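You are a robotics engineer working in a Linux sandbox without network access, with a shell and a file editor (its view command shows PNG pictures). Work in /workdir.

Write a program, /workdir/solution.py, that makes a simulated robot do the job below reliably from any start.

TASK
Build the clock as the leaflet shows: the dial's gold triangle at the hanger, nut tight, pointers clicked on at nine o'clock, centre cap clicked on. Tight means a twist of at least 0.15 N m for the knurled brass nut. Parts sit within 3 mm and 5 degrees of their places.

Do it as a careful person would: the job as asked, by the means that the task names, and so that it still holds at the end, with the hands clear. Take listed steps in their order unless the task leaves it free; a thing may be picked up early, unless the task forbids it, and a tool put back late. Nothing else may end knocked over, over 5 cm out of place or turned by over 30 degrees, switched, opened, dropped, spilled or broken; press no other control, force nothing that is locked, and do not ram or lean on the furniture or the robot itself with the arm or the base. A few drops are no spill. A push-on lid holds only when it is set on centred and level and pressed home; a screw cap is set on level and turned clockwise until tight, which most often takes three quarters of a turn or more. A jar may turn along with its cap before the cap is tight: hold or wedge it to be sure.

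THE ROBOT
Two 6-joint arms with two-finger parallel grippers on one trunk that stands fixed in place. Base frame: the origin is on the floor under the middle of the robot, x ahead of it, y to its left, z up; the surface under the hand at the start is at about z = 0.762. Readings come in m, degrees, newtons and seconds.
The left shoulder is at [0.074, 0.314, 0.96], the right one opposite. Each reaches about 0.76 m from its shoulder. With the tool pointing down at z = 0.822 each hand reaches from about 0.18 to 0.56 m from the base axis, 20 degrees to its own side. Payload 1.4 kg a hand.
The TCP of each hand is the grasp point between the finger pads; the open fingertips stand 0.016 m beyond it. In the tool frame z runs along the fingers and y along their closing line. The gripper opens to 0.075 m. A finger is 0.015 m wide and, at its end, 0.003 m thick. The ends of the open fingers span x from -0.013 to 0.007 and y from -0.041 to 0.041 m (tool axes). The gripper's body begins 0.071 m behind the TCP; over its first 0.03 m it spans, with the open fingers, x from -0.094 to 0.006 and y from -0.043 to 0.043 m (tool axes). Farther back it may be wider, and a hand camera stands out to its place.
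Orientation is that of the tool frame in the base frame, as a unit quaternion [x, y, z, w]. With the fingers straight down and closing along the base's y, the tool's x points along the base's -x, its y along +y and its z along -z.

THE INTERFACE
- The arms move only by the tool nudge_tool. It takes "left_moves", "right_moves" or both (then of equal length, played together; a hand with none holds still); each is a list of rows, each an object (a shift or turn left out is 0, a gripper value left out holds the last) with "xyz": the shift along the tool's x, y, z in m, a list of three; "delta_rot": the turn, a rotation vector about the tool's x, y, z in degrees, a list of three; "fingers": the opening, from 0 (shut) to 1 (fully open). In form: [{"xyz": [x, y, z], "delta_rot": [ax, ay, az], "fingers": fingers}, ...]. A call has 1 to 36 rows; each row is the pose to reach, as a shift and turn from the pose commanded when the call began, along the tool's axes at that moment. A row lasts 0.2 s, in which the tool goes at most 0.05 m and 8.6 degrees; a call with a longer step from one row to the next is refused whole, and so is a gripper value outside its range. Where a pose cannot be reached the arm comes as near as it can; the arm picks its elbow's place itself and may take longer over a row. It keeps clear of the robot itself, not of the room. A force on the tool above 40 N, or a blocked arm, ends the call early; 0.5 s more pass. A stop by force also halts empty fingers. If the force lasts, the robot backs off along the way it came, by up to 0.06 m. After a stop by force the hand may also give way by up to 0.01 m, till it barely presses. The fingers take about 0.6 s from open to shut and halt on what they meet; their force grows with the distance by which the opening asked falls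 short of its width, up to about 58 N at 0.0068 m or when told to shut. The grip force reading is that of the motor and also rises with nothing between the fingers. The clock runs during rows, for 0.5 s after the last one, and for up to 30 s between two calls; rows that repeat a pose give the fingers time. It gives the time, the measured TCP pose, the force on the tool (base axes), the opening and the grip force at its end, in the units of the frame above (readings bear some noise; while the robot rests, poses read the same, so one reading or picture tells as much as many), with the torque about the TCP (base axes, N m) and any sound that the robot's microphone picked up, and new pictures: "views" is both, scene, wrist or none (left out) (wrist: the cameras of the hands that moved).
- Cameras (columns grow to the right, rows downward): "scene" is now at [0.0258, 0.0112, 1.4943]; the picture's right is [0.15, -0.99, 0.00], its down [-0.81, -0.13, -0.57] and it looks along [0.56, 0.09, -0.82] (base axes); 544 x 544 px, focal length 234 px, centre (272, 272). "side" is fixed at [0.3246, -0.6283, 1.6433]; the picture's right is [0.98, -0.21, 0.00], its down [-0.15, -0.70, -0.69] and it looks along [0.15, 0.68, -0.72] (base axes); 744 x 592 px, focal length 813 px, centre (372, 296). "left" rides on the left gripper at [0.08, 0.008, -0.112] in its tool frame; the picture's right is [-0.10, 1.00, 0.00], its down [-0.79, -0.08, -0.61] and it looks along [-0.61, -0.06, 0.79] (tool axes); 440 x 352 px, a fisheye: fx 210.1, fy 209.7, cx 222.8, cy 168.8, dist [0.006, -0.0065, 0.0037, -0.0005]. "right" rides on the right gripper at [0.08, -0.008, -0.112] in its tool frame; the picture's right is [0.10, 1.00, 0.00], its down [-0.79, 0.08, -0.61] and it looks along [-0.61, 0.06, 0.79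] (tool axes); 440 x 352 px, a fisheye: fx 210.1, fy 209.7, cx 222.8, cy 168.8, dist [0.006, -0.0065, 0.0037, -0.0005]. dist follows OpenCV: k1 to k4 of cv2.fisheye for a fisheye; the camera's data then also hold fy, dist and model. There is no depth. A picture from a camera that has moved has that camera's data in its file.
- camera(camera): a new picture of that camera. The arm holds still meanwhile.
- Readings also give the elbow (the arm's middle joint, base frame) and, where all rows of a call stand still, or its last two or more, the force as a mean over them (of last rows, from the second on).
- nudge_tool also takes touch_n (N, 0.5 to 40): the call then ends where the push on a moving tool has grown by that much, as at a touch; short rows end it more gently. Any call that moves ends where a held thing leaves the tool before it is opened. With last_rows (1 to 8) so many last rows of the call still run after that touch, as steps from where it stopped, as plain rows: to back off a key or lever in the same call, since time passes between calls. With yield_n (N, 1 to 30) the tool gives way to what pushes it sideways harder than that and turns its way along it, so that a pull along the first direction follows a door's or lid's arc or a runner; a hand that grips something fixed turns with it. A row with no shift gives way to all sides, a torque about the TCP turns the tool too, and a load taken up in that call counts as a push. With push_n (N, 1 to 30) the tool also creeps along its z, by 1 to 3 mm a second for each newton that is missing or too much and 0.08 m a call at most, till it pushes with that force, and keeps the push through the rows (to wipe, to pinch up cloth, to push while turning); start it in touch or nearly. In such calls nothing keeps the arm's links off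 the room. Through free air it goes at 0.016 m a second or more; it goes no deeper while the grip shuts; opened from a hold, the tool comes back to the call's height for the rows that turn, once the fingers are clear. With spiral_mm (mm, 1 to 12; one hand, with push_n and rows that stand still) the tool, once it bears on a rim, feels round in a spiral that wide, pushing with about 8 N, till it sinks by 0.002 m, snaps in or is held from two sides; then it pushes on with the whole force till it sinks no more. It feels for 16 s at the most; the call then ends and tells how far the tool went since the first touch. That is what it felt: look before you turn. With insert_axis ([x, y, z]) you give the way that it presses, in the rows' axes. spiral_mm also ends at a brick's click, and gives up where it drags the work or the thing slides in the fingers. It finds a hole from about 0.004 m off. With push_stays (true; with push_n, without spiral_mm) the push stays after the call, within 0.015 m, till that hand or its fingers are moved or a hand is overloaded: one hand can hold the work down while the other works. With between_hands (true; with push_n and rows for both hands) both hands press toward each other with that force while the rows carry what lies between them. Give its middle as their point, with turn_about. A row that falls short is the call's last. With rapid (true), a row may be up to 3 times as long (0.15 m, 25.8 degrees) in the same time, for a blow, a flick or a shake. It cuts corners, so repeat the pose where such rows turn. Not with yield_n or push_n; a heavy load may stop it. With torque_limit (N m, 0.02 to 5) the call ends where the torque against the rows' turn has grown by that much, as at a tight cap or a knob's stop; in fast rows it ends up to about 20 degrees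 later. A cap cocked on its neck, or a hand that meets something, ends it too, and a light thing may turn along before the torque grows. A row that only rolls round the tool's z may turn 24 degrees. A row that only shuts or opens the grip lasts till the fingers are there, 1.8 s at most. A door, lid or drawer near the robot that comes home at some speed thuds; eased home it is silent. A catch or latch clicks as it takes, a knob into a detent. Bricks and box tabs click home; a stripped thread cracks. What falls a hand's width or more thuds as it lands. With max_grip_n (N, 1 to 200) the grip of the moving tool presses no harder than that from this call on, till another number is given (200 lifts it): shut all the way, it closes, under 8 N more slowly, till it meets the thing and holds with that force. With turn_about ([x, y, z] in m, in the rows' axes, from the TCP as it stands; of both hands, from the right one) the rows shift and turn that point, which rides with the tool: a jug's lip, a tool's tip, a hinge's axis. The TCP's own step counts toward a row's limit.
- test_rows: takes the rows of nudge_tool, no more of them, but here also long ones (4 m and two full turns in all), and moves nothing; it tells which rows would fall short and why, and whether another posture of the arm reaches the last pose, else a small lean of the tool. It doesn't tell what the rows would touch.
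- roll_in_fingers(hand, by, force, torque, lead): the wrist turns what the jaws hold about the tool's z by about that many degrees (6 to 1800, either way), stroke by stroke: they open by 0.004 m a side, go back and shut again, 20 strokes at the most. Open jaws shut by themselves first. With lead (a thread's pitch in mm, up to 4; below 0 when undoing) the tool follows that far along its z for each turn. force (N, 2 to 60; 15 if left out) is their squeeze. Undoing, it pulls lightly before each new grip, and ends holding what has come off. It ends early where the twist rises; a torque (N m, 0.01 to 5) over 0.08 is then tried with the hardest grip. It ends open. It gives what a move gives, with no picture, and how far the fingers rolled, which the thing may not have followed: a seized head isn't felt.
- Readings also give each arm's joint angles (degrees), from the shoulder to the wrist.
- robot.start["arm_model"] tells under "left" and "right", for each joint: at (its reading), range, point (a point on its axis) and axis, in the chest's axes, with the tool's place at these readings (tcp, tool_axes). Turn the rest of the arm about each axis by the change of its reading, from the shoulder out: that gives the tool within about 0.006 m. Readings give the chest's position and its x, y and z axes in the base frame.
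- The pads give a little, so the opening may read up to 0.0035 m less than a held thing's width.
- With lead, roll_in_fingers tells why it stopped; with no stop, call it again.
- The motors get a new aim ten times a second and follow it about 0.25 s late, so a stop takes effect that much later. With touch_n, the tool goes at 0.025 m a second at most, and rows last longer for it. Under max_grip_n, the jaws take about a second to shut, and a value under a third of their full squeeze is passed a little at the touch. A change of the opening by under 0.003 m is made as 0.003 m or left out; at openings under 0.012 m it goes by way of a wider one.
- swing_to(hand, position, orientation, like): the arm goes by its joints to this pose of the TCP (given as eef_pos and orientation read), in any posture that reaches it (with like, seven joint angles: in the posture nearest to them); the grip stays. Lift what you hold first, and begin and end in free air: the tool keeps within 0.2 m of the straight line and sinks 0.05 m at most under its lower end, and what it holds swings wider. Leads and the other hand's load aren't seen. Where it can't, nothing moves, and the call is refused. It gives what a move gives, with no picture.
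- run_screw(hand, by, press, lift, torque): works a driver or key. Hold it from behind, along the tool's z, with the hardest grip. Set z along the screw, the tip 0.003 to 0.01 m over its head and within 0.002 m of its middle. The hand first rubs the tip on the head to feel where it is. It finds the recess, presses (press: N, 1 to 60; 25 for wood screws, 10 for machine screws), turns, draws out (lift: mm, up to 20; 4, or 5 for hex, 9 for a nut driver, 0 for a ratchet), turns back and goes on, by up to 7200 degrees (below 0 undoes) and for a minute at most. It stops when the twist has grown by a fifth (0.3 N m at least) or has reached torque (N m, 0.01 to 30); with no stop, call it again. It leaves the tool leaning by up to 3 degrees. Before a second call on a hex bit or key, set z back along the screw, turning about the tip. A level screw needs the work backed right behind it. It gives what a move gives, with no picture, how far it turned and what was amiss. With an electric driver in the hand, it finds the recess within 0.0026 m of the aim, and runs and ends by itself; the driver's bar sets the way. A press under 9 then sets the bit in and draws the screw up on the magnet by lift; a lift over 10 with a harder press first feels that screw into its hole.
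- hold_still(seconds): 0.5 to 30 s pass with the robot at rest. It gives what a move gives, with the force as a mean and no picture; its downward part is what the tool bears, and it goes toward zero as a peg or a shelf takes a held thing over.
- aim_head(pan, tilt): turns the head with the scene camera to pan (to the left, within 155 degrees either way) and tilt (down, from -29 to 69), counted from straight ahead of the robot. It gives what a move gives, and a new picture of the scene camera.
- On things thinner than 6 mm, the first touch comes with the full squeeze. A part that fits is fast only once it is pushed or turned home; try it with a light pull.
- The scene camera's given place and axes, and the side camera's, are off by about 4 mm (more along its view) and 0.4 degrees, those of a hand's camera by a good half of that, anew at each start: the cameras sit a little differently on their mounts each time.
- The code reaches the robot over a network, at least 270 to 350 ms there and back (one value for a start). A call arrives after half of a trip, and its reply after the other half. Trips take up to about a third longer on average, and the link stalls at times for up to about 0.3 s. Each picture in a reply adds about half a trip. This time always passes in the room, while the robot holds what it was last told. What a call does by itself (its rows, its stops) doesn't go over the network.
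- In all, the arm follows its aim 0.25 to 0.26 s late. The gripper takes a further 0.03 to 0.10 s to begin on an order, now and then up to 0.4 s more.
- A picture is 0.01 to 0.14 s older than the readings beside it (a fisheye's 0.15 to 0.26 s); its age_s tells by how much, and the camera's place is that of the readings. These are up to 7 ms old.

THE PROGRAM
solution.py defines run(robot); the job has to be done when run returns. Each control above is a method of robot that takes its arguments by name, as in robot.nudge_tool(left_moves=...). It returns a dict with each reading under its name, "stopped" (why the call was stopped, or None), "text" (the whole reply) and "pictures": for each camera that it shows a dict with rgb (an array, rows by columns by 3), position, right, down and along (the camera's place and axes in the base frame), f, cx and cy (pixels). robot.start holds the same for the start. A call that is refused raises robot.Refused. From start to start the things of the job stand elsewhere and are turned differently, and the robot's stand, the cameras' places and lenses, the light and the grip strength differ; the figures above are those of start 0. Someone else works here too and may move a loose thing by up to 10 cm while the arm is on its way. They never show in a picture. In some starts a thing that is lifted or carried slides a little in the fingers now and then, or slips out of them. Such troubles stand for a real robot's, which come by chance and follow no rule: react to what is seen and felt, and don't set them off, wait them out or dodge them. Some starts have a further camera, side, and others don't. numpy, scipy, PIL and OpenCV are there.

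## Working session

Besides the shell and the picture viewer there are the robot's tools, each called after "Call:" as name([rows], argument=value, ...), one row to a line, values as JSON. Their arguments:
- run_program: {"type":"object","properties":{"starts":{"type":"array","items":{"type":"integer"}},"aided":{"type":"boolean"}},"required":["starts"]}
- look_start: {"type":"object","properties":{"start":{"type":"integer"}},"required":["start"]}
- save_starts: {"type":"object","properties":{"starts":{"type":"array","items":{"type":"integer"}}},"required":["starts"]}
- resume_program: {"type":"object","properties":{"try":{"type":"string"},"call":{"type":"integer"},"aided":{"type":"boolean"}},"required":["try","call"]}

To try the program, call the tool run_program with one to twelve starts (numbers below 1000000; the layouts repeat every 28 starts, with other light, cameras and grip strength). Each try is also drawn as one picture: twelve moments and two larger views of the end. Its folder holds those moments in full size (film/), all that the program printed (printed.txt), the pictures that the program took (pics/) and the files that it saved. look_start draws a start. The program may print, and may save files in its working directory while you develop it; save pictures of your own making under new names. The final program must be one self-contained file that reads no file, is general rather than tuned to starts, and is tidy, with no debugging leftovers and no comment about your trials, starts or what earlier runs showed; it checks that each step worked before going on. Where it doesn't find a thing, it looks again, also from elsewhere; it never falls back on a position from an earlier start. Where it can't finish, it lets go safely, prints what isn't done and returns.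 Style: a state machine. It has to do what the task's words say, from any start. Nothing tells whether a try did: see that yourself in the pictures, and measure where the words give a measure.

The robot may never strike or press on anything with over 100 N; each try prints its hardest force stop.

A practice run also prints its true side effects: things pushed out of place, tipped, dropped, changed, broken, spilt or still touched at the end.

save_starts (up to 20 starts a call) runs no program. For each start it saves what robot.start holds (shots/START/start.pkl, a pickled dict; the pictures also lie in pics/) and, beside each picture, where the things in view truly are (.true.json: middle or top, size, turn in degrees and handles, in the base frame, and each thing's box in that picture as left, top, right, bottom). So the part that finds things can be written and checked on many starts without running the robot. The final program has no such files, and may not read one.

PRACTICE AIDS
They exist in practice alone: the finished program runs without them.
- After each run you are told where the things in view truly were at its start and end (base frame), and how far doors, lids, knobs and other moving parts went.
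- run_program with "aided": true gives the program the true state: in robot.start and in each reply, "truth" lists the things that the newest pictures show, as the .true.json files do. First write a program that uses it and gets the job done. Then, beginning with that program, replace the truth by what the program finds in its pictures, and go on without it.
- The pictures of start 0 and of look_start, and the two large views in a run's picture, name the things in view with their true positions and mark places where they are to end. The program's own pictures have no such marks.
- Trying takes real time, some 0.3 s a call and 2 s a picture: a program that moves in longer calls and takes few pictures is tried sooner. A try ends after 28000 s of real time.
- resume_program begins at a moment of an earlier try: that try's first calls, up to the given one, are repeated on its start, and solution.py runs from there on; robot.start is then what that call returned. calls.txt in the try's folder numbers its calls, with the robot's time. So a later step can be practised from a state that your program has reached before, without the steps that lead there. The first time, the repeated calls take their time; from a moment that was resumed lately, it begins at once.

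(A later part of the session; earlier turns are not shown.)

```bash
cd /workdir; ls; wc -l src/*; cat build.sh; cat ed.py
```

```text
__pycache__
build.sh
bun.py
bundle.py
clock.py
clock030.py
clock031.py
clock036.py
clock037.py
core.py
crop.py
dev.py
e_rub.py
e_tmp.py
ed.py
ex.py
kin.py
mock.py
models.py
mont.py
off.py
pics
reach.py
reach2.py
reach3.py
reach4.py
runs
shots
sol_dev031.py
sol_dev036.py
sol_dev037.py
solution.py
src
src_v028
src_v030
src_v031
src_v036
src_v037
start0
t1.py
t10.py
t11.py
t12.py
t13.py
t14.py
t15.py
t16.py
t17.py
t18.py
t19.py
t2.py
t20.py
t21.py
t22.py
t23.py
t24.py
t25.py
t26.py
t27.py
t28.py
t29.py
t3.py
t30.py
t31.py
t32.py
t33.py
t34.py
t35.py
t36.py
t37.py
t38.py
t39.py
t4.py
t40.py
t41.py
t42.py
t43.py
t44.py
t5.py
t6.py
t7.py
t8.py
t9.py
trk.py
trk_old.py
v
vis.py
  115 src/01_geometry.py
  133 src/02_solids.py
  253 src/03_pictures.py
   67 src/04_survey.py
  256 src/05_arm.py
  152 src/06_world.py
   69 src/07_parts.py
  510 src/08_job.py
  391 src/09_job2.py
 1946 total
#!/bin/bash
# build.sh [dev]
cd /workdir; cat src/0*.py > clock.py
if [ "$1" = final ]; then cp clock.py solution.py; fi
def sub(f,a,b,n=1):
    s=open(f).read(); assert s.count(a)==n,(f,a,s.count(a)); open(f,'w').write(s.replace(a,b))
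def between(f,a,b,new):
    s=open(f).read(); i=s.index(a); j=s.index(b,i) if b else len(s); open(f,'w').write(s[:i]+new+s[j:])
G,S,X,V,A,W,P,J,K=['/workdir/src/'+n+'.py' for n in '01_geometry 02_solids 03_pictures 04_survey 05_arm 06_world 07_parts 08_job 09_job2'.split()]
```

```bash
cd /workdir; cat src/05_arm*
```

```text
# ---------------------------------------------------------------- the arms

JOINTS = [0, 1, 3, 4, 5, 6]                                # the third reading belongs to no joint
STIFFNESS = np.array([80, 80, 80, 10, 10, 10.0])           # N m per radian
FRICTION = np.array([0.45, 1.5, 0.9, 1.4, 0.95, 0.85])     # lag of a moving joint behind its command
BACKLASH = np.array([0.17, 0, 0, 0, 0.12, 0.12])
FLEX = np.array([0, 0.035, 0.035, 0.035, 0, 0])
KICK = np.array([[0.95, 3.1, 1.9, 1.6, 1.3, 1.1],          # pulse that just frees a joint, downward
                 [1.0, 2.4, 1.5, 1.8, 1.3, 1.1]])          # and upward in its reading
KICK_RANGE = np.array([1.6, 1.6, 1.6, 2.2, 2.2, 2.2])      # how many times stronger it may have to be
YIELD = np.array([0.5, 1.2, 1.0, 0.5, 0.45, 0.45])         # travel per degree of pulse beyond that
UPRIGHT, SIDEWAYS = (0, 1, 3), (0, 1, 4)                   # joints to pulse, by how the hand is held
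FULL_OPENING = 0.075


class Chain:
    """Kinematics of one arm."""

    def __init__(self, start, side):
        model = start['arm_model'][side]
        chest = frame(start['chest position'], np.array(start['chest axes']).T)
        self.zero = np.array(model['at'])[JOINTS]
        self.low, self.high = np.array(model['range'])[JOINTS].T
        self.points = apply(chest, np.array(model['point'])[JOINTS])
        self.axes = unit(np.array(model['axis'])[JOINTS]) @ chest[:3, :3].T
        self.tool = chest @ frame(model['tcp'], Rotation.from_matrix(np.array(model['tool_axes']).T).as_matrix())

    def forward(self, q):
        """Tool pose and Jacobian (per radian) at these joint angles."""
        T, points, axes = np.eye(4), [], []
        for point, axis, angle in zip(self.points, self.axes, np.radians(q - self.zero)):
            points.append(apply(T, point))
            axes.append(T[:3, :3] @ axis)
            R = rotation(axis * angle)
            T = T @ frame(point - R @ point, R)
        T = T @ self.tool
        return T, np.vstack([np.cross(axes, T[:3, 3] - np.array(points)).T, np.array(axes).T])

    def pose(self, q):
        return self.forward(q)[0]

    def inverse(self, goal, q):
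        """Joint angles for a pose, sought from q on; None if there are none."""
        weights = np.array([1, 1, 1, 0.2, 0.2, 0.2])
        for _ in range(40):
            T, J = self.forward(q)
            error, J = twist(goal, T) * weights, J * weights[:, None]
            if np.linalg.norm(error) < 1e-5:
                return q
            step = np.degrees(np.linalg.solve(J.T @ J + 1e-5 * np.eye(6), J.T @ error))
            q = q + step * min(1, 15 / np.abs(step).max())
        return None

    def margin(self, q):
        """Degrees left to the nearest joint limit or to a stretched elbow."""
        return min((q - self.low).min(), (self.high - q).min(), q[2] - 22)


class Arm:
    """One arm: where it is thought to be, and moves that allow for its friction."""

    def __init__(self, world, side):
        start = world.robot.start
        self.world, self.side, self.sign = world, side, 1 if side == 'left' else -1
        self.chain = Chain(start, side)
        self.read(start)
        self.resync()
        self.offset = np.zeros(6)        # true joint angles less their readings
        self.bias = np.zeros(6)          # what the offsets left unexplained at the last sight
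        self.band, self.centre = FRICTION.copy(), np.zeros(6)   # friction as learned: half width and middle
        self.kicks = {joints: KICK.copy() for joints in (UPRIGHT, SIDEWAYS)}
        self.camera = inv(self.reading) @ Shot(start['pictures'][side]).pose
        self.part, self.load = None, None   # the part in the fingers, and its pose in the tool frame

    def read(self, reply):
        place = np.array(reply[self.side + '_eef_pos'])
        self.reading = frame(place, Rotation.from_quat(reply[self.side + '_orientation']).as_matrix())
        q = np.array(reply[self.side + '_joint angles'])[JOINTS]
        T, J = self.chain.forward(q)
        J = np.radians(J[:3])    # the place is given more finely than the angles
        self.q = q + J.T @ np.linalg.solve(J @ J.T + np.eye(3) * 1e-5, place - T[:3, 3])
        self.opening = reply[self.side + '_gripper_width']
        self.torque = np.array(reply[self.side + '_ft_torque'])

    def resync(self):
        """At the start, and after a stop of either arm, the commanded pose is the measured one."""
        self.command, self.aim, self.anchor = self.q.copy(), self.reading.copy(), None

    @property
    def link(self):
        """Joint readings without the backlash and flex that the command causes."""
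        strain = self.command - self.q
        return self.q - BACKLASH * np.clip(strain / 0.08, -1, 1) - FLEX * strain

    @property
    def modelled(self):
        return self.chain.pose(self.link + self.offset)

    @property
    def pose(self):
        return shifted(self.modelled, self.bias)

    def jacobian(self, point=ORIGIN):
        """Jacobian of a point given in the tool frame."""
        T, J = self.chain.forward(self.q + self.offset)
        J[:3] += np.cross(J[3:].T, T[:3, :3] @ point).T
        return J

    def radial(self, place):
        """Azimuth of a place as seen from the shoulder."""
        x, y, _ = place - self.chain.points[0]
        return np.degrees(np.arctan2(y, x))

    def solve(self, T, near=None):
        if near is None:
            near = np.array([-self.radial(T[:3, 3]), 40, 90, 0, 90, 0])
        q = self.chain.inverse(shifted(T, -self.bias), near + self.offset)
        if q is None or self.chain.margin(q - self.offset) < 0:
            raise OutOfReach(f'the {self.side} arm cannot reach {np.round(T[:3, 3], 3)}')
        return q - self.offset

    def bend(self, poses, margin=5):
        """The elbow's least bend over these poses; zero if one is out of reach or near a joint's limit.

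        A nearly straight arm cannot be moved finely.
        """
        q, least = None, np.inf
        for T in poses:
            try:
                q = self.solve(T, q)
            except OutOfReach:
                return 0
            least = min(least, q[2] if self.chain.margin(q) >= margin else 0)
        return least

    def strain_for(self, force, point):
        """Joint commands beyond the links that make a point of the tool push with this force."""
        return np.degrees(self.jacobian(point)[:3].T @ force / STIFFNESS)

    def play(self, commands, opening=None, **options):
        """Sends joint commands as rows, a row for each unless the step is too long."""
        poses, last = [], self.aim
        for q in commands:
            T = self.chain.pose(q)
            step = twist(T, last)
            count = int(max(np.linalg.norm(step[:3]) / 0.045, np.degrees(np.linalg.norm(step[3:])) / 8)) + 1
            poses += [shifted(last, step * (i + 1) / count) for i in range(count)]
            last = T
        fingers = {} if opening is None else {'fingers': float(np.clip(opening / FULL_OPENING, 0, 1))}
        self.anchor = None
        for first in range(0, len(poses), 36):
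            batch = poses[first:first + 36]
            rows = [dict(xyz=T[:3, 3].tolist(), delta_rot=np.degrees(rotation_vector(T[:3, :3])).tolist(), **fingers)
                    for T in inv(self.aim) @ batch]
            reply = self.world.call('nudge_tool', **{self.side + '_moves': rows}, **options)
            if any('out of reach' in key for key in reply):
                self.world.call('swing_to', hand=self.side, position=reply[self.side + '_eef_pos'],
                                orientation=reply[self.side + '_orientation'], like=reply[self.side + '_joint angles'])
                self.resync()
                raise OutOfReach(f'the {self.side} arm fell short of its way')
            if reply['stopped']:
                for arm in self.world.arms:
                    arm.resync()
                raise Stopped(reply['stopped'])
            self.aim = batch[-1]
        self.command = np.array(commands[-1])

    def track(self, path, opening=None, strain=None, **options):
        """Takes the joints along a path, leading each by its friction; in free air that friction is learned."""
        start = last = self.q
        lag = np.clip(self.command - self.q - self.centre, -self.band, self.band)
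        push = self.centre + (0 if strain is None else strain)
        commands = []
        for q in path:
            lag = np.clip(lag + (q - last) * self.band / 0.06, -self.band, self.band)
            commands += [q + push + lag] if commands else [start + push + lag, q + push + lag]
            last = q
        self.play(commands + commands[-1:], opening, **options)
        if strain is None:
            way, miss = np.sign(lag), np.clip(path[-1] - self.q, -1, 1)
            telling = (np.abs(lag) >= self.band) & (((self.q - start) * way > 0.25) | (miss * way > 0.15))
            self.centre = np.clip(self.centre + 0.3 * miss * telling, -FRICTION, FRICTION)
            self.band = np.clip(self.band + 0.3 * miss * way * telling, 0.4 * FRICTION, 2 * FRICTION)

    def follow(self, poses, opening=None, **options):
        path = [self.q]
        for T in poses:
            path.append(self.solve(T, path[-1]))
        self.track(path[1:], opening, **options)

    def move(self, goal, opening=None, step=0.015, **options):
        """Straight line to a pose, step metres a row."""
        start = self.pose
        way = twist(goal, start)
        count = int(max(np.linalg.norm(way[:3]) / step, np.degrees(np.linalg.norm(way[3:])) / 5)) + 1
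        self.follow([shifted(start, way * (i + 1) / count) for i in range(count)], opening, **options)

    def glide(self, goal, opening=None):
        """Straight line in the joints to a pose, for long ways through free air."""
        end = self.solve(goal)
        way = twist(goal, self.pose)
        count = int(max(np.linalg.norm(way[:3]) / 0.025, np.abs(end - self.q).max() / 5)) + 2
        ease = (1 - np.cos(np.linspace(0, np.pi, count + 1)[1:, None])) / 2
        self.track(self.q + (end - self.q) * ease, opening)

    def relax(self, opening=None, rows=2, **options):
        """Takes the strain off the joints where they stand."""
        self.play([self.link + self.centre] * rows, opening, **options)

    def pulse(self, shift, azimuth, point, look, joints):
        """Moves a point of the tool a little by one short pulse on three joints; look() then tells how far.

        A steady command would first wind a joint up against its friction and then let it jump.
        The shift is along the azimuth, across it and upward; with no height, the coarse shoulder joint is spared.
        """
        kicks, joints, axes = self.kicks[joints], list(joints), about_z(azimuth)
        at = self.link if self.anchor is None else self.anchor
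        before, J = apply(self.pose, point), axes.T @ np.radians(self.jacobian(point)[:3])
        wanted, got = np.zeros((2, 6))
        movers = joints if len(shift) == 3 else joints[::2]
        wanted[movers] = np.linalg.solve(J[:len(shift), movers], shift)
        size = np.abs(wanted) * np.linalg.norm(J, axis=0)
        used = (size > [0.0002, 0.0004, 0.0002, 0.0002, 0.0002, 0.0002]) | (size == size.max())
        way, entry = np.sign(wanted), ((wanted > 0).astype(int), np.arange(6))
        kick = kicks[entry]
        height = kick + 0.8 * np.abs(wanted) / YIELD
        rest = at + self.centre
        rest[joints] = (at + (kicks[1] - kicks[0]) / 4)[joints]
        self.play([rest, np.where(used, at + way * height, rest), rest + wanted * used])
        look()
        got[joints] = np.linalg.solve(J[:, joints], (apply(self.pose, point) - before) @ axes)
        self.anchor = 0.8 * (at + got) + 0.2 * self.link
        freed = got * way > [0.02, 0.04, 0.04, 0.05, 0.05, 0.05]
        change = 0.4 * (height - kick) + np.where(freed, -0.4 * got * way / YIELD, 0.03 * KICK[entry])
        kicks[entry] = np.clip(kick + change * used, 0.5 * KICK[entry], KICK_RANGE * KICK[entry])

    def servo(self, point, goal, look, azimuth, tolerance, tries=25):
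        """Pulses a point of the tool to its goal; tolerances are along the azimuth, across it and upward."""
        for _ in range(tries):
            error = (goal - apply(self.pose, point)) @ about_z(azimuth)
            off = np.abs(error) > tolerance
            if not off.any():
                return
            shift = np.sign(error) * np.clip(np.abs(error) - 0.3 * np.array(tolerance), 0, 0.003)
            self.pulse(shift if off[2] else shift[:2], azimuth, point, look, UPRIGHT)
        raise Trouble(f'the {self.side} hand does not settle in its place')

    def shoot(self):
        return Shot(self.world.call('camera', camera=self.side)['pictures'][self.side])

    def bodies(self):
        """The gripper and its load in the tool frame."""
        load = [(solid, self.load) for solid in SHAPES[self.part]] if self.part else []
        return at_origin(gripper(round(self.opening, 4))) + load
```

```bash
cd /workdir; cat src/06_world* src/07_parts*
```

```text
# ---------------------------------------------------------------- where everything is

class Thing:
    """Something that stands on the bench, with the parts that lie on it."""

    def __init__(self, name, height, solids, index):
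        self.name, self.height, self.solids = name, height, solids
        self.states = slice(index, index + 4)   # x, y, z and heading in the world's estimate
        self.pose = np.eye(4)
        self.parts = {}                         # poses in the thing's frame

    def names(self):
        """For each body, the part that it belongs to; the dial, which bears the dots, comes first."""
        names = sorted(self.parts, key=lambda name: name != 'dial')
        return [name for name in names for _ in SHAPES[name]] + [None] * len(self.solids)

    def bodies(self):
        names = sorted(self.parts, key=lambda name: name != 'dial')
        return [(solid, self.parts[name]) for name in names for solid in SHAPES[name]] + at_origin(self.solids)

    def dots(self):
        return apply(self.parts['dial'], DIAL_DOTS) if self.name == 'clock' and 'dial' in self.parts else None

    def place(self, name):
        return self.pose @ self.parts[name]

    def share_of(self, name, fit):
        """How much of one part's outline a fit of this thing has found."""
        own = np.array(self.names())[fit.owners] == name
        return fit.found[own].sum() / max(own.sum(), 8)


Finding = namedtuple('Finding', 'merit share pose')   # outline points found less those missed, and their share


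def best(findings):
    return max(findings, key=lambda finding: finding.merit)


class World:
    """The robot, the things, and a Kalman filter over their poses and the arms' joint offsets."""

    def __init__(self, robot):
        self.robot, self.clicked = robot, False
        self.arms = self.left, self.right = Arm(self, 'left'), Arm(self, 'right')
        self.clock = Thing('clock', MOVEMENT_TOP, [BLOCK, MOVEMENT, HANGER] + SHAFT, 12)
        self.hanger = Thing('hanger', MOVEMENT_TOP, [], 24)   # keeps its heading once the clock's is the dial's
        self.things = {thing.name: thing for thing in (
            self.clock, Thing('dial board', BOARD_TOP, board() + [DIAL_STAND], 16),
            Thing('pointer board', BOARD_TOP, board(), 20), self.hanger)}
        self.covariance = np.diag([np.radians(2.5) ** 2] * 12 + [0.0] * 16)

    def call(self, control, **arguments):
        reply = getattr(self.robot, control)(**arguments)
        if 'left_eef_pos' in reply:
            for arm in self.arms:
                arm.read(reply)
        self.clicked |= 'snap' in str(reply.get('heard'))
        return reply

    def other(self, arm):
        return self.right if arm is self.left else self.left

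    def settle(self, thing, pose):
        """Starts a thing's estimate afresh from a rough pose."""
        thing.pose = shifted(pose, (thing.height - pose[2, 3]) * UP)
        self.covariance[thing.states, :] = self.covariance[:, thing.states] = 0
        self.loosen(thing, 0.007, 2.3, 0.001)

    def tie(self, thing, other, degrees):
        """Sets a thing's estimate to that of another, turned by an angle."""
        thing.pose = other.pose @ frame(R=about_z(degrees))
        self.covariance[thing.states, :] = self.covariance[other.states, :]
        self.covariance[:, thing.states] = self.covariance[:, other.states]

    def loosen(self, thing, shift, degrees, height=0):
        """Allows for a thing having been pushed a little."""
        self.covariance[thing.states, thing.states] += np.diag([shift, shift, height, np.radians(degrees)]) ** 2

    def surroundings(self, arm, skip=()):
        """All bodies but those of some solids, in the frame of the arm's camera."""
        bodies = [body for each in self.arms for body in placed(each.bodies(), each.pose)]
        bodies += [body for each in self.things.values() for body in placed(each.bodies(), each.pose)]
        return placed([body for body in bodies if body[0] not in skip], inv(arm.pose @ arm.camera))

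    def sight(self, arm, thing, span=0, learn=True):
        """Finds a thing with a hand camera, within span degrees at first, and corrects the arm's pose by it."""
        guess, pivot = inv(arm.pose @ arm.camera) @ thing.pose, inv(arm.camera)[:3, 3]
        bodies, chosen = thing.bodies(), None
        others = self.surroundings(arm, [solid for solid, _ in bodies])

        def credit(fit):
            """A few edges are easily matched by chance, so they count only near the guess."""
            jump = twist(inv(arm.camera @ fit.pose), inv(arm.camera @ guess))
            far = max(np.linalg.norm(jump[:3]) / 0.002, np.degrees(np.linalg.norm(jump[3:]))) > 3.5 + span
            return 0 if far and fit.found.sum() < 80 else fit.share

        for _ in range(2):
            shot = arm.shoot()
            for degrees in (span, span + 4, span + 9):
                start = search(shot, bodies, guess, others, degrees) if degrees else guess
                prior = belief(0.02, 8) if degrees else belief(0.004, 2)
                fit = Fit(shot, bodies, start, others, prior, pivot, dots=thing.dots())
                if chosen is None or credit(fit) > credit(chosen) + 0.03:
                    chosen = fit
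                if credit(chosen) > 0.6:
                    break
            if credit(chosen) > 0.45:
                seen = arm.camera @ chosen.pose
                if learn:
                    self.update(arm, thing, seen)
                arm.bias = twist(thing.pose @ inv(seen), arm.modelled)
                return shot, chosen
        raise NotSeen(f'the {thing.name} does not show in the {arm.side} camera')

    def update(self, arm, thing, seen):
        """Kalman step for a thing seen at this pose in the arm's tool frame."""
        tool = thing.pose @ inv(seen)
        joints = slice(0, 6) if arm is self.left else slice(6, 12)
        H = np.zeros((6, len(self.covariance)))
        H[:, joints] = arm.jacobian()
        H[:, thing.states] = -np.c_[np.eye(6, 3), np.r_[np.cross(UP, tool[:3, 3] - thing.pose[:3, 3]), UP]]
        self.covariance += np.diag([np.radians(0.03)] * 12 + [0.0001, 0.0001, 0, 0.001] * 3 + [0] * 4) ** 2
        noise = np.diag([0.0015] * 3 + [np.radians(0.4)] * 3) ** 2
        miss = twist(tool, arm.modelled)
        if thing is not self.clock and miss @ np.linalg.solve(H @ self.covariance @ H.T + noise, miss) > 60:
            self.loosen(thing, 0.05, 15)     # someone has moved it
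        gain = self.covariance @ H.T @ np.linalg.inv(H @ self.covariance @ H.T + noise)
        change = gain @ miss
        self.covariance -= gain @ H @ self.covariance
        for each, offsets in zip(self.arms, np.degrees(change[:12]).reshape(2, 6)):
            each.offset = each.offset + offsets
        for each in self.things.values():
            x, y, z, turn = change[each.states]
            each.pose = shifted(each.pose, np.array([x, y, z, 0, 0, turn]))

    def measure(self, arm, shot, solids, pose, shift, degrees, span=0, dots=None):
        """Finds the pose of some solids in the base frame, near a given one.

        shift and degrees say how far off the given pose may be along and about the level line
        of sight, the level line across it and the vertical.
        """
        eye = arm.pose @ arm.camera
        line = pose[:3, 3] - eye[:3, 3]
        axes = eye[:3, :3].T @ about_z(np.degrees(np.arctan2(line[1], line[0])))
        guess, bodies, others = inv(eye) @ pose, at_origin(solids), self.surroundings(arm, solids)
        if span:
            guess = search(shot, bodies, guess, others, span)
        fit = Fit(shot, bodies, guess, others, belief(shift, degrees, axes), reaches=(5, 3, 2, 2), dots=dots)
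        return Finding(2 * fit.found.sum() - len(fit.found), fit.share, eye @ fit.pose)


# ---------------------------------------------------------------- the parts

@dataclass
class Part:
    board: str
    home: np.ndarray     # pose on its board
    width: float         # between the fingers
    bore: float          # radius of its hole
    hold: float          # height of the fingertips over its foot
    grip: float          # newtons
    rest: float          # height of its foot on the shaft: where the hand sets it down
    seat: float          # and where it ends
    angle: float = None  # from twelve o'clock, for a part that has to point somewhere


PARTS = {
    'spacer': Part('dial board', frame([0.05, -0.09, 0.0087]), 0.032, 0.005, -0.0025, 20, 0.004, 0),
    'dial': Part('dial board', frame([0.01, 0.04, 0.046]), 0.0065, 0.0048, 0, 40, 0.007, 0.004, 0),
    'washer': Part('dial board', frame([-0.045, -0.09, 0.0087]), 0.022, 0.0046, -0.0025, 15, 0.014, 0.010),
    'nut': Part('pointer board', frame([0.05, 0.075, 0.0087]), 0.025, 0.0044, 0.002, 30, 0.016, 0.012),
    'hour pointer': Part('pointer board', frame([0.05, -0.0662, 0.0087], about_z(90)),
                         0.016, 0.0031, 0.003, 60, 0.0228, 0.0217, 90),
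    'minute pointer': Part('pointer board', frame([-0.0662, -0.03, 0.0087]),
                           0.016, 0.0025, 0.003, 60, 0.0303, 0.0292, 0),
    'cap': Part('pointer board', frame([-0.0453, 0.075, 0.0087]), 0.013, 0.0012, 0.0018, 60, 0.0382, 0.037),
}
CLICKING = ('hour pointer', 'minute pointer', 'cap')
LEDGES = {SHAFT_TOP: 0.0009, 0.0355: 0.0023, 0.0295: 0.0029, 0.0215: 0.0039}   # the shaft's radius under each
TRAVEL_HEIGHT = MOVEMENT_TOP + SHAFT_TOP + 0.035
DROOP = 6                # a pointer that is not clicked on hangs its tip by this angle
PITCH = 0.00075          # of the nut's thread
TWIST = 0.26             # N m at which the nut is left; about 0.06 of the reading is the wrist's friction
DIAL_LEAD = 1.7          # the dial is set ahead by this much, since the nut drags it clockwise


def pinch(place, azimuth, tilt):
    """Tool pose whose fingertips reach down to a place, with the flat of the pads just over it."""
    R = lean(azimuth, tilt)
    return frame(place - np.interp(tilt, (25, 45), (0.0018, 0)) * toward(azimuth) - R @ CORNER, R)


def edgewise(centre, azimuth, dip):
    """Tool pose that takes a level dial by its faces, from the side."""
    R = about_z(azimuth) @ about_y(dip) @ lean(0, 90) @ about_z(-90)
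    return frame(centre - DIAL_RADIUS * toward(azimuth) + 0.01 * R[:, 2], R)


def at_rim(centre, azimuth, gap):
    """Tool pose with the upright backs of the shut fingers a gap from the dial's rim."""
    R = lean(azimuth, 38)
    return frame(centre - (DIAL_RADIUS + gap + 0.0095) * toward(azimuth) - 0.014 * UP - R @ CORNER, R)


def over_blade(angle):
    """Whether a finger stands over a pointer whose blade is at this angle from the hand's azimuth."""
    return 46 < abs(wrap(angle)) < 134


def aloft(T):
    """The pose above T with the fingertips at travelling height."""
    return shifted(T, (TRAVEL_HEIGHT - apply(T, CORNER)[2]) * UP)


def slack(part, height):
    """How far off the shaft's axis a part at this height may be before its next step down."""
    ahead = [radius for top, radius in LEDGES.items() if max(part.rest, height - 0.006) < top < height + 0.0015]
    return np.clip(0.7 * (part.bore - max(ahead)), 0.00045, 0.0012) if ahead else 0.0012
```

```bash
cd /workdir; sed -n 1,270p src/08_job.py
```

```text
# ---------------------------------------------------------------- the job

class Moves:
    """What the states share: where the work stands, and the moves and looks they are made of."""

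    def __init__(self, robot):
        self.world = World(robot)
        self.clock = self.world.clock
        self.todo = list(PARTS)
        self.faults = []                      # what is on but not right, and cannot be undone
        self.tries = Counter()
        self.arm = None                       # the hand at work
        self.grasp = None                     # its tilt, and its azimuth at the shaft
        self.taken_at = None                  # the thing from which it took the part, and its pose over that
        self.lost_at = None                   # where a missing part was last known to be
        self.strokes = None                   # tilt, first and last azimuth of a stroke round the nut
        self.play = np.eye(2) * 0.0008 ** 2   # covariance of the dial's place about the shaft
        for name, part in PARTS.items():
            self.world.things[part.board].parts[name] = part.home

    @property
    def name(self):
        return self.todo[0] if self.todo else 'clock'

    @property
    def part(self):
        return PARTS[self.name]

    @property
    def board(self):
        return self.world.things[self.part.board]

    @property
    def holder(self):
        """The thing on or beside which the part lies; None while it is held or missing."""
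        return next((thing for thing in self.world.things.values() if self.name in thing.parts), None)

    @property
    def threaded(self):
        return self.holder is self.clock and np.hypot(*self.clock.parts[self.name][:2, 3]) < 0.005

    @property
    def astray(self):
        """Whether the part lies neither on its peg nor on the shaft."""
        return not self.threaded and not np.array_equal(self.holder.parts[self.name], self.part.home)

    @property
    def waiting(self):
        """Whether the part has yet to click."""
        return self.name in CLICKING and not self.world.clicked

    @property
    def shaft(self):
        return self.clock.pose[:3, 3]

    @property
    def dial_angle(self):
        return heading(inv(self.world.hanger.pose) @ self.clock.pose)

    @property
    def twelve(self):
        return heading(self.clock.pose) - self.dial_angle / 2

    @property
    def variation(self):
        """0 at first, then 1 and -1 in turn: a step that failed is tried a little differently."""
        return (0, 1, -1)[self.tries[self.name] % 3]

    def on_shaft(self, height):
        return self.shaft + height * UP

    def off_its_hour(self, pose):
        """The turn that a pointer at this pose still needs."""
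        return wrap(self.twelve + self.part.angle - heading(pose))

    def count(self, what, most):
        self.tries[what] += 1
        if self.tries[what] > most:
            raise Trouble(f'{most} {what} were not enough')

    # ---- getting about

    def rise(self, arm):
        """Takes the hand up to travelling height, and a little nearer if it cannot go straight up."""
        if apply(arm.pose, CORNER)[2] < TRAVEL_HEIGHT - 0.008:
            back = -toward(arm.radial(arm.pose[:3, 3]))
            goals = [shifted(aloft(arm.pose), by * back) for by in (0, 0.01, 0.02, 0.04)]
            arm.move(max(goals, key=lambda goal: arm.bend([goal], margin=1) > 0))

    def park(self, arm):
        goal = frame([0.25, 0.46 * arm.sign, 1.0], lean(0, 0))
        if np.linalg.norm(arm.pose[:3, 3] - goal[:3, 3]) > 0.07:
            self.rise(arm)
            arm.glide(goal)

    def take_over(self, arm):
        """Makes this the hand at work, with the other one out of its way."""
        self.park(self.world.other(arm))
        self.arm = arm
        self.rise(arm)

    def overlook(self, arm, swing=0, back=0.02, height=0.09):
        """Takes the open hand to where its camera sees the whole clock, swing degrees round from straight on."""
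        azimuth = arm.radial(self.shaft) + swing
        for more, tilt in ((0, 40), (0.01, 45), (0.025, 48), (0.04, 50), (0.06, 50)):
            post = frame(self.on_shaft(height) - (back + more) * toward(azimuth), lean(azimuth, tilt))
            if arm.bend([post]) > 38:
                break
        self.rise(arm)
        arm.glide(post, FULL_OPENING)
        arm.relax()

    # ---- looking

    def find(self, wanted, again=False):
        """Finds things, given with their patches, from the head, which is turned if need be."""
        for arm in self.world.arms:
            self.park(arm)
        wanted = dict(wanted)
        for pan in (0, 20, -20):
            shot = Shot(self.world.call('aim_head', pan=pan, tilt=55)['pictures']['scene'])
            for name in list(wanted):
                thing = self.world.things[name]
                pose = locate(shot, wanted[name], thing.pose if again else None)
                if pose is not None:
                    self.world.settle(thing, pose)
                    del wanted[name]
            if not wanted:
                return
        raise NotSeen(f'the {" and the ".join(wanted)} cannot be seen from the head')

    def holds(self, arm):
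        return abs(arm.opening - self.part.width + 0.001) < 0.0035

    def find_part(self, arm, shot, guess, shift, degrees):
        """Measures the part; if its outline fits badly, it is also tried higher, lower and turned."""
        def measure(pose):
            return self.world.measure(arm, shot, SHAPES[self.name], pose, shift, degrees)

        found = measure(guess)
        if found.share < 0.8:
            turns = [0] if self.part.angle is None else range(-28, 29, 7)
            other = best(measure(shifted(turned(guess, guess[:3, 3], about_z(turn)), up * UP))
                         for turn in turns for up in (0, -0.0025, 0.0025))
            if other.merit > found.merit + 6:
                return other
        return found

    def check_load(self, arm, shot):
        """Measures how the part sits in the fingers; returns the share of its outline that was found."""
        if not self.holds(arm):
            raise Trouble('it has left the fingers')
        found = self.find_part(arm, shot, arm.pose @ arm.load, (0.0001, 0.001, 0.001), 3)
        if found.share > 0.4:
            arm.load = inv(arm.pose) @ found.pose
        return found.share

    def fit_dial(self, arm, shot, guess, span):
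        """Measures the dial, with x toward the triangle if that shows."""
        found = self.world.measure(arm, shot, SHAPES['dial'], guess, 0.01, (5, 5, 1), span)
        for _ in range(2):
            angle, _ = triangle_angle(shot, inv(arm.pose @ arm.camera) @ found.pose)
            found = self.world.measure(arm, shot, SHAPES['dial'], found.pose @ frame(R=about_z(angle)),
                                       0.005, 3, dots=DIAL_DOTS)
        return found

    def see_dial(self, arm, guess, span=0):
        """The dial's pose. Seen from low down its outline changes much with its tilt, so several are tried."""
        across = unit(np.cross(UP, (guess - arm.pose @ arm.camera)[:3, 3]))
        for wider, enough in ((0, 0.68 if span else 0.6), (4, 0.62), (9, 0.5)):
            shot, findings = arm.shoot(), []
            for tip in (0, 4, -4, 8, -8):
                start = turned(guess, guess[:3, 3], rotation(np.radians(tip) * across))
                findings.append(self.fit_dial(arm, shot, start, span + wider))
                if best(findings).share > (0.85 if span + wider else 0.7):
                    break
            if best(findings).share > enough:
                return best(findings).pose
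        raise NotSeen(f'the dial does not show in the {arm.side} camera')

    def note_dial(self, pose):
        """Turns the clock's frame to the triangle of a dial at this pose, which has to lie flat on the spacer."""
        pose, seat = inv(self.world.hanger.pose) @ pose, PARTS['dial'].seat * UP
        self.clock.parts['dial'], self.clock.solids = frame(seat), SHAFT
        self.world.tie(self.clock, self.world.hanger, heading(pose))
        self.world.loosen(self.clock, 0.0007, 3)
        if abs(pose[2, 3] - seat[2]) > 0.009 or slant(pose) > 5:
            raise Trouble('the dial does not lie flat on the spacer')

    def read_dial(self, arm):
        """Looks at the dial from above and returns its angle from the hanger."""
        for swing in (0, 25, -25):
            self.overlook(arm, swing + 10 * self.variation, back=0.04)
            self.note_dial(self.see_dial(arm, self.clock.place('dial'), span=5))
            shot, fit = self.world.sight(arm, self.clock, span=3)
            angle, match = triangle_angle(shot, fit.pose @ self.clock.parts['dial'])
            if match > 0.25 and abs(angle) < 3:
                return self.dial_angle
        raise NotSeen('the gold triangle does not show')

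    def centre_dial(self, arm, shot):
        """The dial's hole is wide, so the shaft is measured against the dial, which serves as the landmark."""
        if 'dial' not in self.clock.parts:
            return
        _, share, pose = self.world.measure(arm, shot, SHAFT, self.clock.pose, (0.0001, 0.002, 0.0002), 0.1)
        self.play += np.eye(2) * 0.0001 ** 2
        if share > 0.5:
            line = apply(inv(self.clock.pose) @ arm.pose, arm.camera[:3, 3])
            across = unit(np.array([-line[1], line[0]]))
            gain = self.play @ across / (across @ self.play @ across + 0.0002 ** 2)
            self.play -= np.outer(gain, across @ self.play)
            shift = np.r_[gain * (across @ (inv(self.clock.pose) @ pose)[:2, 3]), 0]
            self.clock.parts['dial'] = shifted(self.clock.parts['dial'], -shift)
            arm.bias[:3] -= self.clock.pose[:3, :3] @ shift

    def find_shaft(self, arm):
        """Measures afresh, from two sides, where the shaft stands in the dial's hole."""
        self.play = np.eye(2) * 0.0008 ** 2
        for swing in (-30, 30):
            self.overlook(arm, swing, back=0.01, height=0.08)
            self.centre_dial(arm, self.world.sight(arm, self.clock, span=5)[0])

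    def survey_part(self, arm):
        """Looks over the clock and returns the part's pose in the clock's frame."""
        for swing in (0, 25, -25):
            self.overlook(arm, swing + 10 * self.variation, back=0.01, height=0.08)
            shot, _ = self.world.sight(arm, self.clock, span=5)
            _, share, pose = self.find_part(arm, shot, self.clock.place(self.name), (0.0003, 0.001, 0.002), (0.5, 0.5, 5))
            if self.name == 'spacer':
                # Black on black shows no edge, but the spacer hides the foot of the brass bush.
                to_camera = inv(arm.pose @ arm.camera)
                front = 0.0039 * unit(inv(to_camera)[:3, 3] - self.shaft) * [1, 1, 0]
                probes = apply(to_camera, [self.on_shaft(height) + front for height in (0.001, 0.012)])
                foot, brass = sample(shot.light, shot.project(probes)[None])[0] @ [1, 0, -1]
                share = 1 - foot / max(brass, 1e-3)
            if share > (0.3 if self.part.angle is None else 0.6):
                return inv(self.clock.pose) @ pose
        self.miss()

    def miss(self):
        """Notes that the part is not where it was thought to lie."""
        holder = self.holder
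        self.lost_at = holder.place(self.name)[:3, 3]
        del holder.parts[self.name]
        raise NotSeen(f'it does not show on the {holder.name}')

    def likely_poses(self, arm, shot):
        """Poses in which a missing part may lie: on its peg, on the shaft, or flat where its colour shows."""
        solids, eye = SHAPES[self.name], arm.pose @ arm.camera
        middle, size = np.mean([solid.middle for solid in solids], 0), sum(solid.size for solid in solids)
        turns = [about_z(angle) for angle in (range(0, 360, 12) if self.part.angle is not None else [0])]
        poses = [self.board.pose @ self.part.home] + [frame(self.on_shaft(self.part.rest), R) for R in turns]
        scene = self.world.surroundings(arm) + [(BENCH, inv(eye))]
        mask = colour_maps(shot)[solids[0].material] > 0.5
        _, _, blobs, pixels = cv2.connectedComponentsWithStats(mask.astype(np.uint8))
        for blob, pixel in zip(blobs[1:], pixels[1:]):
            (body,), (distance,) = cast(scene, shot.ray(pixel)[None])
            ground, breadth = scene[body][0], blob[2:4].max() * distance / shot.focal[0]
            if distance < 0.32 and ground.size > 0.06 and ground.material != 'robot' and 0.6 < breadth / size < 3:
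                ray = eye[:3, :3] @ shot.ray(pixel)
                place = eye[:3, 3] + ray * (distance + middle[2] / ray[2])
                poses += [frame(place - R @ middle, R) for R in turns]
        return poses

    def spot(self, place, swing, guesses=None):
        """Looks at a place for a missing part; returns the guesses that the picture bears out, with their findings."""
        arm = min(self.world.arms, key=lambda arm: abs(arm.radial(place)))
        azimuth = arm.radial(place) + swing
        posts = [aloft(frame(place - back * toward(azimuth), lean(azimuth, 25))) for back in (0.09, 0.14, 0.19)]
```

```bash
cd /workdir; sed -n 270,510p src/08_job.py
```

```text
        posts = [aloft(frame(place - back * toward(azimuth), lean(azimuth, 25))) for back in (0.09, 0.14, 0.19)]
        posts = [post for post in posts if arm.bend([post]) > 40]
        if not posts:
            return []
        self.take_over(arm)
        arm.glide(posts[0], FULL_OPENING)
        landmark = min((self.board, self.clock), key=lambda thing: np.linalg.norm((thing.pose[:3, 3] - place)[:2]))
        with suppress(NotSeen):
            self.world.sight(arm, landmark, span=9)
        shot = arm.shoot()
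        guesses = guesses or self.likely_poses(arm, shot)
        pairs = [(guess, self.measure_loose(arm, shot, guess)) for guess in guesses]
        return sorted((pair for pair in pairs if pair[1].share > 0.65), key=lambda pair: -pair[1].merit)

    def measure_loose(self, arm, shot, guess):
        """Measures a part that lies flat on something, where nothing holds it in its place."""
        return self.world.measure(arm, shot, SHAPES[self.name], guess, (0.003, 0.003, 0.0002), (0.3, 0.3, 6))

    def note_part(self, pose):
        """Notes that the missing part has been found in this pose."""
        nearest = min((thing for thing in self.world.things.values() if thing.solids),
                      key=lambda thing: np.linalg.norm((thing.pose - pose)[:2, 3]))
        pose = inv(nearest.pose) @ frame(pose[:3, 3], about_z(heading(pose)))
        off_home = twist(pose, self.part.home)
        at_home = np.linalg.norm(off_home[:3]) < 0.004 and (self.part.angle is None or abs(off_home[5]) < 0.05)
        nearest.parts[self.name] = self.part.home if nearest is self.board and at_home else pose

    # ---- handling

    def clearance(self, T):
        """How far a hand that comes down to this pose stays from the clock, and from the dial on its stand."""
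        stand, points = self.world.things['dial board'], apply(T, HAND_POINTS)
        columns = [(apply(stand.pose, PARTS['dial'].home[:3, 3] + DIAL_THICKNESS * UP),
                    DIAL_RADIUS if 'dial' in stand.parts else 0.03)]
        if not self.threaded:
            pointer_on = 'hour pointer' in self.clock.parts and self.name != 'hour pointer'
            columns += [(self.on_shaft(0.01), DIAL_RADIUS), (self.on_shaft(SHAFT_TOP), 0.045 if pointer_on else 0.005)]
        return min([np.maximum(np.hypot(*(points - top)[:, :2].T) - radius, points[:, 2] - top[2]).min()
                    for top, radius in columns if top[2] > points[:, 2].min() + 0.004], default=np.inf)

    def approaches(self, arm):
        """Azimuths at which an arm might take the part and bring it to the shaft, with a cost, the best first."""
        source, ahead = self.holder.place(self.name), arm.radial(self.shaft)
        options = []
        for swing in range(-68, 69, 4):
            there, here, cost = arm.radial(source[:3, 3]) + swing, 0, 0.1 * abs(swing)
            if self.part.angle is not None:
                blade = wrap(heading(source) - there)
                wanted = wrap(self.twelve + self.part.angle - blade - ahead)
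                here = np.clip(wanted, -30, 30)
                cost += 0.15 * abs(here) + 0.5 * abs(wanted - here) + 25 * over_blade(blade)
            options.append((cost, there, ahead + here))
        return sorted(options)

    def plan(self, arm):
        """A score, the tilt, and the azimuths at the part and at the shaft, at which an arm moves it best."""
        place, options = self.holder.place(self.name)[:3, 3], []
        for cost, there, here in self.approaches(arm):
            for tilt in range(26, 53, 2):
                ends = pinch(place, there, tilt), pinch(self.on_shaft(self.part.seat), here, tilt)
                room = self.clearance(ends[0])
                bend = room > 0.008 and arm.bend([aloft(T) for T in ends]) and arm.bend(ends)
                if bend:
                    score = min(bend, 54 + 7 * self.variation) - 0.5 * tilt - 2 * max(tilt - 44, 0)
                    options.append((score - cost - 1000 * max(0.03 - room, 0), tilt, there, here))
            if len(options) > 20:
                break
        return max(options, default=(-np.inf, 0, 0, 0))

    def pick_up(self, arm, load):
        """Notes that the fingers hold the part, at this pose in the tool frame."""
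        if not self.holds(arm):
            raise Trouble(f'the fingers closed to {arm.opening * 1000:.0f} mm')
        holder = self.holder
        self.taken_at = holder, inv(holder.pose) @ arm.pose
        if holder is not self.clock:
            self.world.loosen(holder, 0.001, 0.5)
        arm.part, arm.load = self.name, load
        del holder.parts[self.name]

    def lay(self, height, angle):
        """Notes that the part lies on the shaft, at this height and angle."""
        droop = DROOP if self.part.angle is not None and self.waiting else 0
        self.clock.parts[self.name] = frame(height * UP, about_z(angle) @ about_y(droop))

    def put_down(self, arm, height):
        self.lay(height, heading(inv(self.clock.pose) @ arm.pose @ arm.load))
        arm.part = None

    def let_go(self, arm, lift=0.02):
        arm.relax()
        arm.relax(self.part.width + 0.015, rows=3)
        arm.move(shifted(arm.pose, lift * UP), step=0.005)

    def withdraw(self, arm):
        """Opens the fingers, draws the hand back along them and takes it up."""
        arm.part = None
        for opening in (self.part.width + 0.005, self.part.width + 0.017):
            arm.relax(max(arm.opening, opening), rows=3)
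        if apply(arm.pose, CORNER)[2] < TRAVEL_HEIGHT - 0.008:
            arm.move(shifted(arm.pose, -0.045 * arm.pose[:3, 2]), step=0.006)
        self.rise(arm)

    def lower(self, arm, look, joints, doubt):
        """Lowers the held part round the shaft.

        Where it lands on a ledge, it is lifted and tried at the likeliest place that is left.
        doubt is how far off its measured place may be, along the arm and across it.
        """
        azimuth = arm.radial(self.shaft)
        places = np.mgrid[-20:21, -20:21].reshape(2, -1).T * 0.0002
        chance = np.exp(-0.5 * np.sum((places / doubt) ** 2, 1))

        def where():
            return (apply(arm.pose, arm.load[:3, 3]) - self.shaft) @ about_z(azimuth)

        def pulse(shift):
            arm.pulse(shift, azimuth, arm.load[:3, 3], look, joints)

        for _ in range(12):
            touches = self.sink(places[chance.argmax()], where, pulse, arm.kicks[joints])
            ledge = where()[2]
            if ledge < self.part.rest + 0.002:
                return
            for touch in touches:
                chance *= 1 - 0.6 * np.exp(-0.5 * np.sum((places - touch) ** 2, 1) / slack(self.part, ledge) ** 2)
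            for _ in range(5):
                if where()[2] < ledge + 0.0008:
                    pulse(np.array([0, 0, 0.0015]))
            look(closely=True)
        raise Trouble('it does not go down the shaft')

    def sink(self, aim, where, pulse, kicks):
        """Pulses the held part down at a place about the shaft's axis; returns where it would go no lower."""
        part, learned = self.part, kicks.copy()
        lowest, touches, steers = where()[2], [], 0
        while where()[2] > part.rest + 0.001:
            at = where()
            room, steer = slack(part, at[2]), np.clip(0.85 * (aim - at[:2]), -0.003, 0.003)
            if len(touches) >= (3 if min(abs(at[2] - top) for top in [part.rest, *LEDGES]) < 0.002 else 8):
                kicks[:] = learned    # it was not friction that held the joints back
                break
            if np.abs(aim - at[:2]).max() > room and steers < (10 if at[2] > SHAFT_TOP + 0.001 else 3):
                steers += 1
                pulse(steer)
                continue
            pulse(np.r_[steer, -min(at[2] - part.rest, 3.3 * room)])
            touches, steers = touches + [where()[:2]], 0
            if where()[2] < lowest - 0.0004:
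                lowest, touches, learned = where()[2], [], kicks.copy()
        return touches

    def bear_down(self, arm, point, most):
        """Presses a point of the tool down ever harder till the part clicks, leaning a little outward."""
        at, way = arm.link, 0.15 * toward(arm.radial(self.shaft)) - UP
        for force in (6, 11, *range(15, most + 1, 3)):
            if not self.world.clicked:
                with suppress(Stopped, OutOfReach):
                    arm.play([at + arm.strain_for(force * way, point)] * 3)
        with suppress(Stopped):
            arm.play([at] * 3)

    def turn(self, arm, start, by):
        """Turns the hand about the shaft till it is at an angle to a start pose, bearing down lightly."""
        axis, now = self.on_shaft(self.part.rest), wrap(heading(arm.pose) - heading(start))
        arc = [turned(start, axis, about_z(a)) for a in np.linspace(now, by, int(abs(by - now) / 4.5) + 2)[1:]]
        arm.follow(arc, strain=arm.strain_for(-2.5 * UP, apply(inv(start), axis)))

    def sweep(self, arm):
        """A score, the tilt, and the first and last azimuth of an arm's best stroke round the nut."""
        options, ahead = [], arm.radial(self.shaft)
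        for tilt in (28, 32, 36, 40, 44):
            first, last = (max([a for a in range(0, most + 1, 5) if least < arm.bend(
                [pinch(self.on_shaft(height), ahead + way * a, tilt) for height in (0.014, 0.03)])], default=-50)
                for way, most, least in ((1, 50, 54), (-1, 55, 42)))
            options.append((first + last - 1.5 * tilt, tilt, ahead + first, ahead - last))
        return max(options)

    def at_nut(self, azimuth, above):
        foot = self.clock.parts['nut'][2, 3]
        return pinch(self.on_shaft(max(foot + 0.0005, 0.014) + above), azimuth, self.strokes[0])

    def go_to_nut(self):
        """Brings the hand that can turn the nut farthest over it."""
        arm = max(self.world.arms, key=self.sweep)
        self.take_over(arm)
        self.overlook(arm)
        self.world.sight(arm, self.clock, span=9)
        self.strokes = _, first, last = self.sweep(arm)[1:]
        if first - last < 30:
            raise OutOfReach('neither hand can turn it')
        arm.move(self.at_nut(arm.radial(self.shaft), 0.02), self.part.width + 0.015)
        self.centre_dial(arm, self.world.sight(arm, self.clock)[0])
        return first, last

    def stroke(self, first, last, grip, steps=1):
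        """Takes the nut at one azimuth, turns it to the other in steps and lets go.

        Returns the number of the step at which its twist ended the turn, or None.
        """
        world, arm, part = self.world, self.arm, self.part

        def look():
            world.sight(arm, self.clock, learn=False)

        now = np.degrees(np.arctan2(arm.pose[1, 2], arm.pose[0, 2]))
        way = np.linspace(now, first, int(abs(first - now) / 7) + 2)
        arm.follow([self.at_nut(azimuth, 0.011) for azimuth in way], part.width + 0.015)
        world.loosen(self.clock, 0.0002, 1)
        self.centre_dial(arm, world.sight(arm, self.clock)[0])
        arm.move(self.at_nut(first, 0.001), step=0.004)
        look()
        arm.servo(CORNER, apply(self.at_nut(first, 0), CORNER), look, first, (0.002, 0.0016, 0.0013))
        arm.relax(0, rows=5, max_grip_n=grip)
        start, tight_at = arm.pose, None
        for step in range(1, steps + 1):
            if not self.holds(arm):
                raise Trouble(f'the fingers closed to {arm.opening * 1000:.0f} mm')
            self.turn(arm, start, (last - first) * step / steps)
            if steps > 1 and arm.torque[2] > TWIST:
                tight_at = step
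                break
        foot = self.clock.parts['nut'][2, 3] + PITCH * wrap(heading(arm.pose) - heading(start)) / 360
        self.clock.parts['nut'] = frame(max(part.seat, foot) * UP)
        self.let_go(arm, lift=0.011)
        return tight_at

    def rub(self, arm, by):
        """Turns the dial with the backs of the shut fingers on its rim."""
        centre = self.on_shaft(PARTS['dial'].seat + DIAL_THICKNESS / 2)
        azimuth = arm.radial(centre) - by / 2
        run_up = azimuth - 3 * np.sign(by)    # takes up the joints' slack before the touch
        arm.glide(aloft(at_rim(centre, run_up, 0.015)), 0)
        self.world.sight(arm, self.clock, span=5)
        arm.move(at_rim(centre, run_up, 0.012))
        arm.move(at_rim(centre, azimuth, 0.003), step=0.003, strain=0)
        arm.move(at_rim(centre, azimuth, 0), step=0.002, strain=arm.strain_for(1.5 * toward(azimuth), CORNER))
        arc = [at_rim(centre, azimuth + a, -0.001) for a in np.linspace(0, by, int(abs(by) / 3) + 3)[1:]]
        arm.follow(arc, strain=arm.strain_for(1.5 * toward(azimuth + by / 2), CORNER))
        arm.move(at_rim(centre, azimuth + by, 0.012), step=0.004, strain=0)
```

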